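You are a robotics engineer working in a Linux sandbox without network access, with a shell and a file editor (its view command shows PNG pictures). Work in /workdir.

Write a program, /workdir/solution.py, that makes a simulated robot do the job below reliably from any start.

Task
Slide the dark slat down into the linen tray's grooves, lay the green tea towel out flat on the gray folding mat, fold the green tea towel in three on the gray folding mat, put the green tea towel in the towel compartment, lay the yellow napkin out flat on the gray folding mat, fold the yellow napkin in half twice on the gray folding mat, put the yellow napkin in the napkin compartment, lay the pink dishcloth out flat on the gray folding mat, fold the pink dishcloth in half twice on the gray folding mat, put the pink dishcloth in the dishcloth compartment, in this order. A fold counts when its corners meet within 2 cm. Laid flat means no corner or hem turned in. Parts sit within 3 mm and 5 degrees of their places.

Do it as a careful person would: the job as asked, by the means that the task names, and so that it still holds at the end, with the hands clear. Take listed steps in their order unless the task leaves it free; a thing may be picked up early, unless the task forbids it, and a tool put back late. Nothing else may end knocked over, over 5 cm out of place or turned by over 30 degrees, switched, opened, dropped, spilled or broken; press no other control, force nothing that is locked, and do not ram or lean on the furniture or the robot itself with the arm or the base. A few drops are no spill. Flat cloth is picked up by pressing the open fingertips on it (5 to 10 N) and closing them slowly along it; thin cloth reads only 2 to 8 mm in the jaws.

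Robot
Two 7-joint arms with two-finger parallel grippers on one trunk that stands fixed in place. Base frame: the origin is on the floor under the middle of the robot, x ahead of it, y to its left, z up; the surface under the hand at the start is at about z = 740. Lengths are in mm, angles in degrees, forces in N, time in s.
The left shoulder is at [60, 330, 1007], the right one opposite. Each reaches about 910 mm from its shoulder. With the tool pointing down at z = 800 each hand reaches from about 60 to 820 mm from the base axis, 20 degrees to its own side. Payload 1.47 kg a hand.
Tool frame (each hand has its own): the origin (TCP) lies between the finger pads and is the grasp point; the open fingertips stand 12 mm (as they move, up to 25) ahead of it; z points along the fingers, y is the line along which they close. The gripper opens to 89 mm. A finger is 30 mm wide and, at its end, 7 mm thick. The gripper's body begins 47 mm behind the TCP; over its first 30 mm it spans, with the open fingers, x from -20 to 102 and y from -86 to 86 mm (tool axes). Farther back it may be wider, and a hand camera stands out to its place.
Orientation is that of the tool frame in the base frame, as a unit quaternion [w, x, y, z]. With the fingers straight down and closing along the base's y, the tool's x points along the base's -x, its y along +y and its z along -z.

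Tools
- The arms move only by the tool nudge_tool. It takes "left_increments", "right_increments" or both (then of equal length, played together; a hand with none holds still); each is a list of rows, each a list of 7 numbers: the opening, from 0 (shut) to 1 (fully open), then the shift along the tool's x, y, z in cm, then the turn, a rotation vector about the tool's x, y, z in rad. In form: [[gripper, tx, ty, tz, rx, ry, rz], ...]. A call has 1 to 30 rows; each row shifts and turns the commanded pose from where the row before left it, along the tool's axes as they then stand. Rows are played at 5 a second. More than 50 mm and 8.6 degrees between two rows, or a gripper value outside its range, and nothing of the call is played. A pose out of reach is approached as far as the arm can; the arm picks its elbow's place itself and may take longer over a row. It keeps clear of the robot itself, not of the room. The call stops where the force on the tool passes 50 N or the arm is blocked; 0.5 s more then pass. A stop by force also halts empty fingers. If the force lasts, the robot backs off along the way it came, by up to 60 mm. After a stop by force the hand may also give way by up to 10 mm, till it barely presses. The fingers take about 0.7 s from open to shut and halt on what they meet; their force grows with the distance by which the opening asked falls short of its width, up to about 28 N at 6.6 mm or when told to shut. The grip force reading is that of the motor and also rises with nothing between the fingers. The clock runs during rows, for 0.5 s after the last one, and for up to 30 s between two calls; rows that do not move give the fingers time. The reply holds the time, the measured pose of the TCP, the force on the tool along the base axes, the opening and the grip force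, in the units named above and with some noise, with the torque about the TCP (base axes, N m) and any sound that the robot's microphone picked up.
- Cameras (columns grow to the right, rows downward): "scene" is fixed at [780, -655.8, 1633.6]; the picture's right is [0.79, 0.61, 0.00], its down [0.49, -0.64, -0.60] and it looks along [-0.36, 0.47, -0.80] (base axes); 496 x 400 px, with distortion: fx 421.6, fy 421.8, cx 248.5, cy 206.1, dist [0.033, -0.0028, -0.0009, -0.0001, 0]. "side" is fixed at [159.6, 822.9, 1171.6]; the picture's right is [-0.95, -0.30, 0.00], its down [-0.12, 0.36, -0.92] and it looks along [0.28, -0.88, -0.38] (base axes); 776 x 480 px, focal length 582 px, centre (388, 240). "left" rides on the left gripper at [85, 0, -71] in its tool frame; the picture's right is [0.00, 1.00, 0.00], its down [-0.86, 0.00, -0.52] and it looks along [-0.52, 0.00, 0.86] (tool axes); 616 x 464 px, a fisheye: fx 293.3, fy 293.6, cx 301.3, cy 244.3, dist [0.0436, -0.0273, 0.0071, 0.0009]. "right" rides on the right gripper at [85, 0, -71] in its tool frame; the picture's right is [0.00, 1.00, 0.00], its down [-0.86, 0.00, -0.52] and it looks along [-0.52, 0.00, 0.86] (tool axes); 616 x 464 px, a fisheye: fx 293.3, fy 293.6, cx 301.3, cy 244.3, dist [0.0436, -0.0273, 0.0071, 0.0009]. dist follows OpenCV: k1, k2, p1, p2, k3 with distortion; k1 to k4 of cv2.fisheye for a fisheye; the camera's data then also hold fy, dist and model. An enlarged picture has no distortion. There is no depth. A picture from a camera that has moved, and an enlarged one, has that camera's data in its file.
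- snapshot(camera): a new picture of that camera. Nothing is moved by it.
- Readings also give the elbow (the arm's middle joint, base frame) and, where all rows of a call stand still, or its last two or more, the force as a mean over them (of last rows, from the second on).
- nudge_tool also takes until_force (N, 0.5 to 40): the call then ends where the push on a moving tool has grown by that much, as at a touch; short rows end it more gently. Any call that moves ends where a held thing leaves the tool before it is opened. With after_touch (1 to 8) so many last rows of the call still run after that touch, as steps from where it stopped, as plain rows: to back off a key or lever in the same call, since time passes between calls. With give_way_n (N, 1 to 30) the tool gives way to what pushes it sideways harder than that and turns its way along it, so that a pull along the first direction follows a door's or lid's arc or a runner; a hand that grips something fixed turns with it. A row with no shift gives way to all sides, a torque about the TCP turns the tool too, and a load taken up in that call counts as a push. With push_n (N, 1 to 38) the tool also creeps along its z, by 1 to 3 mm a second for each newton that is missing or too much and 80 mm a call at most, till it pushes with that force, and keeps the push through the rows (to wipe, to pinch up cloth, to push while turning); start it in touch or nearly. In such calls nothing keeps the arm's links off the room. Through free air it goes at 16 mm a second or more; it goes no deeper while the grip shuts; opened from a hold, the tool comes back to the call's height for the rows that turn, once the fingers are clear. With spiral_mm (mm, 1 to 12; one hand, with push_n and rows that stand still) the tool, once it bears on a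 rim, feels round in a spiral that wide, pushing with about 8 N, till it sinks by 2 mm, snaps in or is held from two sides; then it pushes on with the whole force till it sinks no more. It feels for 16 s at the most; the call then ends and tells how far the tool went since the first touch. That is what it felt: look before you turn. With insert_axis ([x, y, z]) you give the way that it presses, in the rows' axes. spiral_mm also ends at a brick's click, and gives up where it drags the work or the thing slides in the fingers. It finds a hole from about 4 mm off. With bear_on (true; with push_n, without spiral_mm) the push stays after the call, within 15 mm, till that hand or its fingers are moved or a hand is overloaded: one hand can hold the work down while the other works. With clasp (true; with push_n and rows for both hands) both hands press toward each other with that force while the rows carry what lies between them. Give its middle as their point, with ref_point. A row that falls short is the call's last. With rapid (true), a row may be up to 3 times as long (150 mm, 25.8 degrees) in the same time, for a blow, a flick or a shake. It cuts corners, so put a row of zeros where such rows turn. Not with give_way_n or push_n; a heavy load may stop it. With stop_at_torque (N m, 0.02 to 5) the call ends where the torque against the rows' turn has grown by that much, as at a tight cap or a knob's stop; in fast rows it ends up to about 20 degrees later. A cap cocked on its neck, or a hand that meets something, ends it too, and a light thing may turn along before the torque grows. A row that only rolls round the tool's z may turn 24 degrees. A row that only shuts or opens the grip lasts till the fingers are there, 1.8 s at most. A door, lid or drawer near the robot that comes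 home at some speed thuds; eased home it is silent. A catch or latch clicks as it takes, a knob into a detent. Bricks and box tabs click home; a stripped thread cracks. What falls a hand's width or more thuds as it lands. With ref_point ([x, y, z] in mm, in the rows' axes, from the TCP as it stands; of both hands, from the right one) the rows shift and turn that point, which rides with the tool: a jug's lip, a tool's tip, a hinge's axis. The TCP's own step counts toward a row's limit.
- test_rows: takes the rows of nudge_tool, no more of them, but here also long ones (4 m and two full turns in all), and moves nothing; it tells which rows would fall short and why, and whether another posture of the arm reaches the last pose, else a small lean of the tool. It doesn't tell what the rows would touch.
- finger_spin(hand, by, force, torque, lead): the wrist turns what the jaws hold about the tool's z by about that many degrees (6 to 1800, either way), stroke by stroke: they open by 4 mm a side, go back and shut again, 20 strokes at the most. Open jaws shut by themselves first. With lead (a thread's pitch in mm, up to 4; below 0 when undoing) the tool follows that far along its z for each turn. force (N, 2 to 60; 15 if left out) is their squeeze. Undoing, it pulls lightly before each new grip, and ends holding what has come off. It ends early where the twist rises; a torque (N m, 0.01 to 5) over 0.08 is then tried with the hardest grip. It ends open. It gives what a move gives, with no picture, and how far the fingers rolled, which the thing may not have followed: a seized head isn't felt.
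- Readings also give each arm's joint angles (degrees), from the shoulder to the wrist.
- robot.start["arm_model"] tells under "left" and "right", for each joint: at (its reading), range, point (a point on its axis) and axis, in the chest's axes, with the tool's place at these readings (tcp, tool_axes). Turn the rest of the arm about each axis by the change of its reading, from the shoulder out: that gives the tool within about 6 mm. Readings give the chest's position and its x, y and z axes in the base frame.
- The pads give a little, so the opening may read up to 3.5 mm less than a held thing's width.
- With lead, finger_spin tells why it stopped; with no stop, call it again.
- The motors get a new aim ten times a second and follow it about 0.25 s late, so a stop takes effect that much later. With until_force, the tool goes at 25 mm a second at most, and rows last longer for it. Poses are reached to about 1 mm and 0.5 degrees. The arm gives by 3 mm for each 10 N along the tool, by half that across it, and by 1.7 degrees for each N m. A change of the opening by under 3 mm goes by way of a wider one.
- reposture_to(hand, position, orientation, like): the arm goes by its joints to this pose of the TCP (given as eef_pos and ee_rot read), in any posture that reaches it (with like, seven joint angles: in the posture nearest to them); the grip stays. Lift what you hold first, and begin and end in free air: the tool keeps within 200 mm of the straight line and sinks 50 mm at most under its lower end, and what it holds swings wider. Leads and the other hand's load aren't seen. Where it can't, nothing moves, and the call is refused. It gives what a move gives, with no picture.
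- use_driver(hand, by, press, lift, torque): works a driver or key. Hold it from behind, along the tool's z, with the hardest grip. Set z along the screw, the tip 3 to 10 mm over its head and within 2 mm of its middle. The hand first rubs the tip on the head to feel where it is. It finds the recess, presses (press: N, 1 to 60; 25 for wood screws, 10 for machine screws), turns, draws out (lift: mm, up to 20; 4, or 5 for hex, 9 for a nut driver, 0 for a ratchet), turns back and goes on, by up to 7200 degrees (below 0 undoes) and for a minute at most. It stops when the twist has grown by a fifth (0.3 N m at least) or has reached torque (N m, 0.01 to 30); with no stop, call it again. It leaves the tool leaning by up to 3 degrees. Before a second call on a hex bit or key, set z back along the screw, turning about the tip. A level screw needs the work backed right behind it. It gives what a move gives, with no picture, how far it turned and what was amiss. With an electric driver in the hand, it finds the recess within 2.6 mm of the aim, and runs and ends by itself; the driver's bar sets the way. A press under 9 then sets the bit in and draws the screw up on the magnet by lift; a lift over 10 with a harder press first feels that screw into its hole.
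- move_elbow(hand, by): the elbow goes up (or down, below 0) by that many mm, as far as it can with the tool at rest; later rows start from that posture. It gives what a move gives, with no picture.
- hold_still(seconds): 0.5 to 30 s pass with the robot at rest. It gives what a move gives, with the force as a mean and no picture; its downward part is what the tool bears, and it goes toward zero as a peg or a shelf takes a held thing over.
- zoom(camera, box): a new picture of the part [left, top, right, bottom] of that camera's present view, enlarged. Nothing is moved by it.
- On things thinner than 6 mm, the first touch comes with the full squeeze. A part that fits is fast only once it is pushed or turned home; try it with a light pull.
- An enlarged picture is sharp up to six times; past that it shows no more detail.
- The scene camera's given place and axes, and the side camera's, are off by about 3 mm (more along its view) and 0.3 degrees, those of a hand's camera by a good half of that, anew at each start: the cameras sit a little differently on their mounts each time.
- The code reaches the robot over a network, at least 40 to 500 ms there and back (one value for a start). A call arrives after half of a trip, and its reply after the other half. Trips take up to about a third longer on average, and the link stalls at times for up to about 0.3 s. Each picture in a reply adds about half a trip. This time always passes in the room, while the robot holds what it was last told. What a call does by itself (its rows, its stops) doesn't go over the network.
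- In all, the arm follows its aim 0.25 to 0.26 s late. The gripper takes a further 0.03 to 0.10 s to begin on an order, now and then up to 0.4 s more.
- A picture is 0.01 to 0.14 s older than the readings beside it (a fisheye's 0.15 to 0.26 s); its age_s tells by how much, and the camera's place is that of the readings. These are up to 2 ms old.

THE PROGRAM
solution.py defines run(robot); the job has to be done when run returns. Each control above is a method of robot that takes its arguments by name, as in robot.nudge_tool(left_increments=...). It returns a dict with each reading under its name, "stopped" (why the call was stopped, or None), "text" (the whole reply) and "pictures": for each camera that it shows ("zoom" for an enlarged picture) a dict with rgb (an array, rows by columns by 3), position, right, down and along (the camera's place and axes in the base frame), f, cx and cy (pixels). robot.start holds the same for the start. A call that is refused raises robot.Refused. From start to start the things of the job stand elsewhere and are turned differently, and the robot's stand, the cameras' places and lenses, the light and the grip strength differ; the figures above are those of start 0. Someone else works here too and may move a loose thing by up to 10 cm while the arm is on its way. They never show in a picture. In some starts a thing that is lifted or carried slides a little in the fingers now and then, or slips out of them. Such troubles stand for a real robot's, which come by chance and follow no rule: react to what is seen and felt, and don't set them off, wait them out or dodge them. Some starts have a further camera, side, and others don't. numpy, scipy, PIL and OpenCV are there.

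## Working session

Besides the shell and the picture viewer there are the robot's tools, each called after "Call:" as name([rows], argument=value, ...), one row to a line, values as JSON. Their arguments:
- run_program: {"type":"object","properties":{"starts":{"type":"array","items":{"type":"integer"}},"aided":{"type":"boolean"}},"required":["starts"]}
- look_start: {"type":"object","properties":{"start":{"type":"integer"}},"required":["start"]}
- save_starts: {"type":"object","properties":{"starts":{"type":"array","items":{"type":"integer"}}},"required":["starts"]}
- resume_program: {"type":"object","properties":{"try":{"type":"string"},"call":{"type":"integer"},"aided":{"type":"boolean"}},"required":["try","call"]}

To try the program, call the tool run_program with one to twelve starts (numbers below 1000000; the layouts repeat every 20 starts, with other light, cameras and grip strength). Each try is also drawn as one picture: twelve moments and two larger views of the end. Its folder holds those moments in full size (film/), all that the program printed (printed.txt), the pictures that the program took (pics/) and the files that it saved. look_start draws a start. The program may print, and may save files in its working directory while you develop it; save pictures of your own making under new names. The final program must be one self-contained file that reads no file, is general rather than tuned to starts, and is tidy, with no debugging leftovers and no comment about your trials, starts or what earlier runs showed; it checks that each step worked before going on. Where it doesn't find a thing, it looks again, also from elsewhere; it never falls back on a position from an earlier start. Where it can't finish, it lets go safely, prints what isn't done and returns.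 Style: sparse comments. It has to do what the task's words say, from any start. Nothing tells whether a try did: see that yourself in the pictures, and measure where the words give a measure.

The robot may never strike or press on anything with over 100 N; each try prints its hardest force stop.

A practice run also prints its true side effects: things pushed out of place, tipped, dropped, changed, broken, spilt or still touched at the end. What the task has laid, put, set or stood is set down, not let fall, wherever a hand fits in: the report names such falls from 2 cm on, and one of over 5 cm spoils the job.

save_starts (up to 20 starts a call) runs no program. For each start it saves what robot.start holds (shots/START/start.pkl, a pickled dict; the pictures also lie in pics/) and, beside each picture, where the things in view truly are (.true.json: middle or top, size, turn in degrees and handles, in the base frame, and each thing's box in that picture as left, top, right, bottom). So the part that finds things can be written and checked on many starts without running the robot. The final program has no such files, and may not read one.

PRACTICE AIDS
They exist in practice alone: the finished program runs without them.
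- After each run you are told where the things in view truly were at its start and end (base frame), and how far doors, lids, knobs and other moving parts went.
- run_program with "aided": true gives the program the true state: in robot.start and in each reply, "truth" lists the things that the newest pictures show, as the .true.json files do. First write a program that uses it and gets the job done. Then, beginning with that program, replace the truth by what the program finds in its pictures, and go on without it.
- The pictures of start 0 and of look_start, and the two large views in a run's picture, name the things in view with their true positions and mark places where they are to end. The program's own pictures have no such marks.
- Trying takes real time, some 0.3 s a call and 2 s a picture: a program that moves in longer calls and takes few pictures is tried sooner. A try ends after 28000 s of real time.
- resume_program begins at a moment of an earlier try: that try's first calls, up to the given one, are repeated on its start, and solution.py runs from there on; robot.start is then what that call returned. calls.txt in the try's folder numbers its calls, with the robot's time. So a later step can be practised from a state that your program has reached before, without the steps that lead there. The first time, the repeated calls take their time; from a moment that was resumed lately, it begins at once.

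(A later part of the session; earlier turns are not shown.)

```bash
cd /workdir/runs; cat ../dev/mont2.py | head -20; H=1 python3 ../dev/mont2.py 5 380 049_start65/near06_fold.jpg 049_start66/near06_fold.jpg 049_start68/near06_fold.jpg 049_start69/near28_fold.jpg 049_start70/near11_fold.jpg 049_start65/near07_fold.jpg 049_start66/near07_fold.jpg 049_start68/near07_fold.jpg 049_start69/near29_fold.jpg 049_start70/near12_fold.jpg 049_start68/near17_fold.jpg 049_start69/near16_fold.jpg 049_start66/near28_fold.jpg 049_start67/near09_fold.jpg 049_start70/near17_fold.jpg 049_start68/near18_fold.jpg 049_start69/near17_fold.jpg 049_start66/near30_end.jpg 049_start67/near11_end.jpg 049_start70/near19_end.jpg; for s in 65 66 67 68 69 70; do echo "== $s"; awk '/^SAVE.*edge/{p=1} /^LOOK/{p=0} p' 049_start$s/log.txt | cut -c1-150 | head -26; done | head -120
```

```text
import sys,cv2,numpy as np,os,re
cols,w=int(sys.argv[1]),int(sys.argv[2]); ims=[]
for f in sys.argv[3:]:
    im=cv2.imread(f).astype(float); im=np.clip(im*(215/np.percentile(im.max(2),92)),0,255).astype(np.uint8)
    s=w/max(im.shape[:2]); im=cv2.resize(im,None,fx=s,fy=s,interpolation=cv2.INTER_AREA if s<1 else cv2.INTER_CUBIC)
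    h=int(w*float(os.environ.get('H',1))); c=np.zeros((h,w,3),np.uint8); o=max((im.shape[0]-h)//2,0); im=im[o:o+h]; c[:im.shape[0],:im.shape[1]]=im
    cv2.putText(c,re.sub(r'.*start','',f)[:-4],(4,16),0,0.55,(0,0,255),2); ims.append(c)
while len(ims)%cols: ims.append(ims[0]*0)
cv2.imwrite('/tmp/o.png',np.vstack([np.hstack(ims[i:i+cols]) for i in range(0,len(ims),cols)]))
== 65
SAVE 6 edge 53
  193.1 n4 l [400, 290, 980, 180, 0, 0, 89] err [0.4, 0.5, -1.2, 0.3] F [0.5, -0.4, -0.5] w 88.7 q [27, -28, -17, 136, -8, 71, 15] 
  196.0 n8 r [295, 102, 834, -92, 5, 0, 58] err [-1.2, -0.5, 4.8, 0.1] F [-0.2, 0.5, -0.2] w 57.8 q [30, 13, 34, 122, -16, 46, -14] 
  198.0 n7 r [295, 102, 744, -92, 5, 0, 58] err [-0.2, -0.5, 1.6, -0.1] F [0.2, -0.2, -0.0] w 57.8 q [35, 25, 28, 124, -28, 35, -4] 
  199.9 n3 r [295, 102, 742, -92, 5, 0, 58] err [0.1, -0.2, 1.1, 0.1] F [-0.2, -0.1, 0.3] w 57.8 q [35, 25, 28, 124, -28, 34, -4] 
  201.1 n3 r [295, 102, 740, -92, 5, 0, 58] err [-0.4, -0.1, 2.5, 0.2] F [-0.9, -2.7, 6.4] w 58.7 q [34, 25, 28, 124, -28, 34, -5] 
PRESS [('right', np.float64(6.4))]
  203.9 n11 r [325, 101, 751, -92, 5, 0, 0] err [-0.9, -0.5, -0.8, -0.2] F [-0.2, -0.1, 0.6] w 9.0 q [32, 26, 28, 122, -27, 36, -8] 
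PINCH [('right', 9.0)]
  209.3 n23 r [654, -497, 1029, -180, 0, 0, 0] err [1.3, 0.2, -0.7, 0.1] F [0.9, -0.9, -0.9] w 3.6 q [-16, 31, 0, 60, 0, 89, -16] 
  213.9 n20 r [654, -225, 758, -180, 0, 35, 0] err [0.4, 1.3, -0.0, 0.0] F [-0.2, -0.5, 0.6] w 3.6 q [-19, 43, 22, 95, 27, 48, -22] 
  215.1 n3 r [654, -215, 765, -180, 0, 35, 26] err [0.4, 0.6, -0.7, 0.0] F [0.8, -0.1, 0.3] w 26.5 q [-18, 42, 22, 96, 27, 48, -21] 
  216.7 n4 r [654, -203, 835, -180, 0, 35, 26] err [-0.7, -0.1, 1.3, 0.0] F [-0.7, -0.3, 0.1] w 26.5 q [-18, 35, 23, 96, 28, 54, -16] 
  219.1 n5 r [584, -316, 1040, -180, 12, 0, 89] err [-3.1, 0.3, -0.1, -0.1] F [0.6, -0.6, 0.0] w 88.9 q [-15, -3, 16, 107, 0, 63, 1] | l [400, 290, 98
== 66
SAVE 6 edge 53
  198.5 n4 l [400, 290, 980, 180, 0, 0, 89] err [-1.1, -0.7, -0.3, 0.3] F [0.0, -0.2, 0.1] w 88.5 q [43, -31, -30, 136, -16, 72, 22] 
  201.5 n8 r [296, 104, 834, -95, 5, 0, 58] err [0.8, -2.0, -1.1, -0.2] F [0.0, -0.5, 0.0] w 57.9 q [60, 11, 3, 123, -7, 44, -17] 
  203.4 n7 r [296, 104, 744, -95, 5, 0, 58] err [1.7, -2.5, -0.9, -0.3] F [-0.3, 0.2, 2.5] w 58.1 q [62, 22, 0, 125, -8, 31, -16] 
PRESS [('right', np.float64(2.5))]
  207.4 n11 r [326, 101, 754, -95, 5, 0, 0] err [1.0, -1.1, -2.1, 0.1] F [-0.4, -0.0, 0.1] w 8.3 q [60, 23, 0, 122, -8, 33, -19] 
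PINCH [('right', 8.3)]
  212.7 n23 r [653, -495, 1029, -180, 0, 0, 0] err [1.2, -1.5, -1.5, 0.3] F [0.4, -0.1, 0.5] w 2.8 q [2, 34, -30, 60, 16, 90, -24] 
  217.4 n20 r [653, -224, 758, -180, 0, 35, 0] err [1.8, -2.6, -0.4, -0.2] F [-0.4, 0.3, 0.2] w 2.8 q [6, 42, -10, 93, 50, 59, -34] 
  218.6 n3 r [653, -213, 765, -180, 0, 35, 26] err [1.3, -2.7, -1.2, 0.1] F [0.5, 0.1, -0.4] w 26.4 q [6, 41, -9, 93, 50, 59, -33] 
  220.1 n4 r [653, -201, 835, -180, 0, 35, 26] err [0.7, -2.4, 0.4, 0.1] F [-0.4, 0.7, 0.2] w 26.4 q [8, 34, -10, 94, 47, 63, -27] 
  222.4 n5 r [583, -314, 1040, -180, 12, 0, 89] err [2.4, -1.6, 2.1, 0.1] F [-0.3, 0.3, -0.2] w 89.1 q [20, -2, -18, 106, -1, 64, 2] | l [400, 290, 98
SAVE 28 edge 52
  670.9 n4 l [400, 290, 980, 180, 0, 0, 89] err [0.8, 1.4, -1.0, -0.2] F [-0.4, -0.9, 0.2] w 88.4 q [56, -36, -40, 135, -23, 75, 28] 
  673.6 n8 r [300, 102, 835, -94, 5, 0, 57] err [-0.3, -0.1, 1.9, 0.0] F [0.0, 0.7, -0.1] w 59.5 q [30, 13, 34, 122, -16, 46, -12] 
  675.5 n7 r [300, 102, 744, -94, 5, 0, 57] err [0.8, -0.4, -0.1, 0.0] F [-0.2, -0.3, 0.1] w 56.5 q [34, 25, 28, 124, -28, 35, -3] 
  676.7 n3 r [300, 102, 742, -94, 5, 0, 57] err [0.0, -0.1, 1.1, 0.0] F [0.5, -0.4, 0.4] w 56.7 q [34, 26, 28, 124, -28, 35, -2] 
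  677.8 n3 r [300, 102, 740, -94, 5, 0, 57] err [0.1, -0.1, 2.7, 0.1] F [-1.1, -3.0, 6.1] w 57.3 q [34, 26, 28, 124, -28, 35, -3] 
PRESS [('right', np.float64(6.1))]
  681.1 n11 r [330, 99, 751, -94, 5, 0, 0] err [-0.6, 0.2, 1.1, -0.1] F [-0.1, 0.0, 0.8] w 4.3 q [32, 26, 28, 121, -27, 36, -6] 
PINCH [('right', 4.3)]
  686.4 n23 r [653, -495, 1029, -180, 0, 0, 0] err [-0.9, 0.9, -4.9, 0.1] F [0.2, 0.3, -0.5] w 4.3 q [-16, 30, 0, 63, 0, 87, -16] 
  691.0 n20 r [653, -223, 758, -180, 0, 35, 0] err [1.3, -0.3, 0.4, 0.0] F [0.5, -0.2, 1.8] w 4.3 q [-20, 43, 22, 96, 27, 48, -22] 
  692.1 n3 r [653, -213, 765, -180, 0, 35, 26] err [0.4, 0.7, 0.4, 0.0] F [0.3, 0.5, -0.4] w 25.9 q [-19, 42, 22, 96, 27, 48, -21] 
  693.5 n4 r [653, -201, 835, -180, 0, 35, 26] err [-1.1, 0.3, 1.8, -0.1] F [0.0, 0.8, -0.7] w 25.9 q [-18, 35, 23, 96, 27, 54, -16] 
  695.8 n5 r [583, -314, 1040, -180, 12, 0, 89] err [0.8, 0.1, 3.6, -0.2] F [0.4, -0.1, 0.5] w 88.6 q [-15, -2, 16, 106, 0, 64, 2] | l [400, 290, 980,
== 67
SAVE 9 edge 48
  239.2 n3 l [400, 290, 980, 180, 0, 0, 89] err [1.1, -0.6, 2.0, 0.0] F [-0.2, -0.2, 0.8] w 88.8 q [37, -30, -25, 135, -13, 72, 19] 
  241.8 n8 r [299, 94, 835, -92, 5, 0, 53] err [-0.7, 0.3, 0.7, -0.1] F [-0.3, -0.5, -0.1] w 53.2 q [30, 12, 34, 124, -16, 45, -15] 
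  243.8 n7 r [299, 94, 745, -92, 5, 0, 53] err [-0.0, -1.0, -0.5, -0.1] F [0.0, 0.1, -0.5] w 53.2 q [34, 24, 28, 126, -28, 34, -5] 
  245.0 n3 r [299, 94, 743, -92, 5, 0, 53] err [0.3, -0.2, 0.9, -0.1] F [-0.3, -1.1, 3.1] w 53.2 q [34, 24, 28, 126, -28, 34, -5] 
PRESS [('right', np.float64(3.1))]
  247.8 n11 r [326, 94, 752, -92, 5, 0, 0] err [0.2, -0.8, 0.2, -0.2] F [-0.1, -0.0, -0.2] w 6.4 q [32, 24, 27, 123, -27, 35, -9] 
PINCH [('right', 6.4)]
  253.1 n23 r [654, -495, 1028, -180, 0, 0, 0] err [0.4, -1.1, 0.3, 0.2] F [-0.2, 0.2, 0.1] w 5.0 q [-15, 31, 0, 61, 0, 88, -16] 
  257.7 n20 r [653, -221, 758, -180, 0, 35, 0] err [0.7, -0.0, -0.0, 0.1] F [-0.1, 0.0, 0.5] w 4.7 q [-19, 44, 22, 95, 27, 48, -22] 
  258.9 n3 r [653, -211, 765, -180, 0, 35, 26] err [-0.5, -0.0, -0.4, 0.1] F [0.3, 0.3, -0.4] w 26.4 q [-18, 42, 22, 96, 27, 48, -21] 
  260.4 n4 r [653, -199, 835, -180, 0, 35, 26] err [0.2, 0.5, -0.3, 0.1] F [-0.6, -0.2, 0.7] w 26.4 q [-18, 35, 23, 95, 27, 54, -16] 
  262.7 n5 r [583, -314, 1040, -180, 12, 0, 89] err [0.3, -0.6, -1.9, 0.0] F [0.1, 0.1, -0.7] w 88.7 q [-14, -2, 16, 107, 0, 63, 2] | l [400, 290, 980
SAVE 21 edge 48
  495.3 n4 r [385, 119, 834, -181, 0, -4, 53] err [-0.4, 3.0, 1.1, 0.1] F [0.2, 0.1, 0.4] w 52.9 q [36, 27, 22, 100, -14, 58, 65] 
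  498.1 n7 r [385, 119, 744, -181, 0, -4, 53] err [-0.6, 1.8, 0.6, 0.1] F [-0.0, 0.1, -0.1] w 52.9 q [38, 36, 19, 103, -18, 47, 68] 
  499.2 n3 r [385, 119, 742, -181, 0, -4, 53] err [-1.2, 1.1, 1.4, 0.2] F [-1.6, -0.5, 2.4] w 52.9 q [38, 36, 19, 104, -18, 47, 67] 
PRESS [('right', np.float64(2.4))]
  502.0 n11 r [385, 91, 751, -181, 0, -4, 0] err [-1.0, 0.3, -0.1, -0.2] F [-0.2, -0.2, 0.2] w 2.7 q [36, 31, 19, 110, -17, 45, 66] 
PINCH [('right', 2.7)]
  506.2 n18 r [386, -79, 756, -180, 0, 0, 0] err [-0.6, 0.7, 0.0, -0.2] F [0.1, -1.1, -0.2] w 2.7 q [19, 10, 18, 141, -6, 30, 42] 
  508.3 n8 r [386, -130, 832, -180, 0, 0, 38] err [-1.9, -0.2, -0.8, -0.2] F [-0.2, -0.3, -0.9] w 38.3 q [14, -7, 17, 145, 4, 42, 29] 
  509.9 n5 r [316, -79, 1040, -180, 12, 0, 89] err [-0.0, -0.5, 0.1, -0.1] F [0.6, 0.2, 0.1] w 89.2 q [20, -35, 23, 132, 6, 71, 39] | l [400, 290, 980
SAVE 28 edge 48
  644.6 n4 r [385, 99, 834, -181, 0, -4, 53] err [1.0, -0.9, 2.1, -0.1] F [0.2, 1.2, 0.0] w 52.6 q [77, 24, -27, 105, 10, 56, 48] 
  647.3 n7 r [385, 99, 744, -181, 0, -4, 53] err [1.7, -1.5, 0.7, -0.1] F [0.0, 0.3, -0.0] w 52.6 q [74, 34, -23, 108, 14, 45, 46] 
== 68
SAVE 6 edge 50
  189.7 n4 l [400, 290, 980, 180, 0, 0, 89] err [6.3, 3.1, 0.4, -0.5] F [-0.8, -0.1, -0.1] w 88.8 q [31, -27, -21, 134, -10, 71, 15] 
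  191.9 n8 r [291, 112, 835, -90, 5, 0, 55] err [-10.8, 4.1, -3.2, -0.0] F [0.3, 0.8, -0.1] w 55.2 q [72, 12, -7, 122, -4, 45, -22] 
  193.9 n7 r [291, 112, 744, -90, 5, 0, 55] err [-4.0, 1.1, -1.5, -0.0] F [-0.1, 0.0, 3.2] w 55.6 q [72, 23, -8, 124, -2, 31, -24] 
PRESS [('right', np.float64(3.2))]
  196.1 n11 r [320, 111, 754, -90, 5, 0, 0] err [-33.2, 3.7, -7.4, 1.7] F [1.3, 0.6, 5.6] w 7.9 q [68, 23, -5, 122, 2, 34, -29] STOP stopped in row 8 
PINCH [('right', 7.9)]
  201.6 n24 r [651, -493, 1029, -180, 0, 0, 0] err [-1.1, 2.8, 1.1, 0.2] F [0.3, -0.4, -1.2] w 3.6 q [8, 34, -38, 62, 20, 90, -25] 
  206.2 n20 r [652, -220, 758, -180, 0, 35, 0] err [-1.4, -0.5, -0.8, -0.1] F [0.0, -0.1, 0.5] w 3.3 q [11, 42, -16, 95, 55, 60, -36] 
  207.4 n3 r [652, -210, 765, -180, 0, 35, 26] err [-1.0, -0.1, -1.9, 0.5] F [-0.7, 0.2, -0.5] w 25.9 q [12, 41, -16, 94, 54, 60, -35] 
  208.8 n4 r [652, -198, 835, -180, 0, 35, 26] err [-3.5, -2.2, -0.9, 0.1] F [-0.1, -0.2, -0.3] w 25.9 q [13, 34, -17, 95, 50, 64, -28] 
  210.4 n5 r [581, -312, 1040, -180, 12, 0, 89] err [1.2, 2.8, -4.6, 0.0] F [0.3, -1.2, 0.1] w 88.6 q [29, -2, -26, 108, -2, 62, 4] | l [400, 290, 980
SAVE 17 edge 53
  470.1 n4 l [400, 290, 980, 180, 0, 0, 89] err [0.6, -2.7, 1.4, 0.3] F [0.0, -0.7, -1.1] w 88.6 q [30, -28, -20, 135, -9, 72, 16] 
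  472.3 n8 r [289, 97, 835, -93, 5, 0, 49] err [-1.9, -0.9, 2.6, -0.1] F [0.1, 0.1, 0.3] w 49.1 q [66, 9, -3, 124, -5, 45, -19] 
  474.3 n7 r [289, 97, 745, -93, 5, 0, 49] err [-0.7, -1.4, 0.5, -0.3] F [-0.0, 0.1, -0.1] w 49.1 q [69, 21, -6, 128, -4, 30, -19] 
  475.5 n3 r [289, 97, 743, -93, 5, 0, 49] err [-1.0, -1.2, 1.0, -0.3] F [-0.2, -0.4, 1.4] w 49.1 q [68, 21, -5, 128, -4, 30, -19] 
  476.7 n3 r [289, 97, 741, -93, 5, 0, 49] err [-0.7, -1.2, 2.8, -0.1] F [-0.5, -2.9, 5.6] w 49.6 q [68, 21, -5, 127, -4, 30, -20] 
PRESS [('right', np.float64(5.6))]
  479.3 n10 r [315, 96, 750, -93, 5, 0, 0] err [-1.2, -1.1, 0.8, -0.3] F [-0.2, 0.0, 0.2] w 5.4 q [66, 21, -6, 125, -4, 32, -22] 
PINCH [('right', 5.4)]
  484.7 n23 r [651, -493, 1029, -180, 0, 0, 0] err [-3.9, -1.8, -1.4, -0.1] F [-0.4, -0.7, 0.0] w 5.5 q [7, 33, -37, 64, 19, 89, -25] 
  489.3 n20 r [652, -221, 758, -180, 0, 35, 0] err [-1.1, -1.8, 2.0, 0.0] F [0.9, -0.2, 1.1] w 5.5 q [10, 42, -15, 94, 54, 60, -36] 
  490.4 n3 r [652, -211, 765, -180, 0, 35, 26] err [-0.1, -1.2, 1.2, 0.1] F [-0.9, -0.5, -0.5] w 25.8 q [11, 41, -15, 94, 54, 60, -34] 
  492.0 n4 r [652, -199, 835, -180, 0, 35, 26] err [-1.7, -0.9, 0.5, 0.1] F [-0.6, -0.1, 0.2] w 25.8 q [13, 34, -16, 94, 50, 64, -28] 
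  494.4 n5 r [581, -312, 1040, -180, 12, 0, 89] err [-3.3, 0.8, 2.1, -0.2] F [0.1, -0.3, -0.1] w 88.9 q [27, -3, -24, 107, -2, 64, 4] | l [400, 290, 9
== 69
SAVE 16 edge 57
  524.0 n3 l [400, 290, 980, 180, 0, 0, 89] err [0.5, 2.3, -2.5, -0.2] F [-0.3, -0.3, 0.1] w 88.8 q [52, -34, -38, 135, -21, 74, 26] 
  527.0 n8 r [292, 109, 835, -91, 4, 0, 55] err [-1.7, 1.1, 0.1, 0.2] F [0.8, 0.0, 0.3] w 55.1 q [60, 12, 4, 122, -6, 45, -21] 
  529.2 n7 r [292, 109, 744, -91, 4, 0, 55] err [-0.7, 0.7, -1.1, 0.2] F [-0.2, 0.0, 0.8] w 55.1 q [63, 23, 0, 124, -7, 31, -20] 
  530.7 n3 r [292, 109, 742, -91, 4, 0, 55] err [-0.6, 0.7, 0.8, 0.2] F [-0.4, -0.9, 4.6] w 55.1 q [63, 23, 0, 124, -7, 31, -20] 
PRESS [('right', np.float64(4.6))]
  533.8 n11 r [321, 109, 752, -91, 4, 0, 0] err [-0.8, -0.3, -1.3, 0.2] F [-0.3, -0.1, 0.0] w 4.4 q [61, 24, 0, 122, -7, 33, -23] 
PINCH [('right', 4.4)]
  539.5 n24 r [656, -495, 1029, -180, 0, 0, 0] err [-1.8, -1.1, -0.4, 0.1] F [0.7, 0.7, -0.6] w 4.4 q [3, 34, -31, 61, 16, 89, -24] 
  544.9 n20 r [655, -226, 758, -180, 0, 35, 0] err [-0.5, -0.1, 0.1, 0.3] F [-0.2, -0.7, -0.7] w 3.8 q [4, 42, -8, 93, 49, 58, -34] 
  546.9 n3 r [655, -215, 765, -180, 0, 35, 26] err [-0.2, 0.3, -0.5, 0.2] F [0.1, 0.1, 0.6] w 26.0 q [5, 41, -8, 94, 49, 58, -33] 
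  548.5 n4 r [655, -203, 835, -180, 0, 35, 26] err [-1.3, -0.2, -0.6, 0.2] F [0.8, -0.1, -1.0] w 26.0 q [8, 34, -11, 94, 47, 63, -27] 
  550.5 n5 r [585, -314, 1040, -180, 12, 0, 89] err [2.5, -0.5, -0.7, -0.0] F [0.4, 0.0, 0.5] w 88.8 q [21, -1, -19, 106, -1, 63, 2] | l [400, 290, 98
SAVE 28 edge 51
  860.0 n3 l [400, 290, 980, 180, 0, 0, 89] err [-0.5, -0.5, 1.8, -0.1] F [0.1, 0.0, -0.8] w 88.9 q [21, -27, -12, 136, -6, 71, 12] 
  863.0 n8 r [291, 112, 835, -92, 5, 0, 52] err [-3.0, -1.1, 0.0, 0.1] F [0.1, -0.1, -0.3] w 52.7 q [30, 14, 35, 122, -17, 46, -12] 
  865.2 n7 r [291, 112, 745, -92, 5, 0, 52] err [-1.0, 0.5, 0.2, 0.1] F [-0.0, 0.3, -0.4] w 52.7 q [35, 26, 29, 123, -29, 35, -3] 
  866.7 n3 r [291, 112, 743, -92, 5, 0, 52] err [-0.6, 0.1, 1.0, 0.1] F [0.1, 1.1, 1.1] w 52.7 q [35, 26, 29, 123, -29, 35, -3] 
  868.1 n3 r [291, 112, 741, -92, 5, 0, 52] err [-0.2, 0.1, 2.7, 0.1] F [-1.7, -2.2, 7.9] w 53.3 q [35, 26, 29, 123, -29, 35, -3] 
PRESS [('right', np.float64(7.9))]
  871.2 n11 r [319, 111, 751, -92, 5, 0, 0] err [-0.5, -0.6, 0.1, 0.1] F [-0.3, -0.6, 0.4] w 7.3 q [33, 27, 28, 121, -28, 37, -6] 
PINCH [('right', 7.3)]
  877.0 n24 r [656, -495, 1029, -180, 0, 0, 0] err [2.7, 0.4, -1.3, 0.2] F [0.5, 0.2, 0.4] w 2.9 q [-16, 32, 0, 59, 0, 89, -16] 
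```

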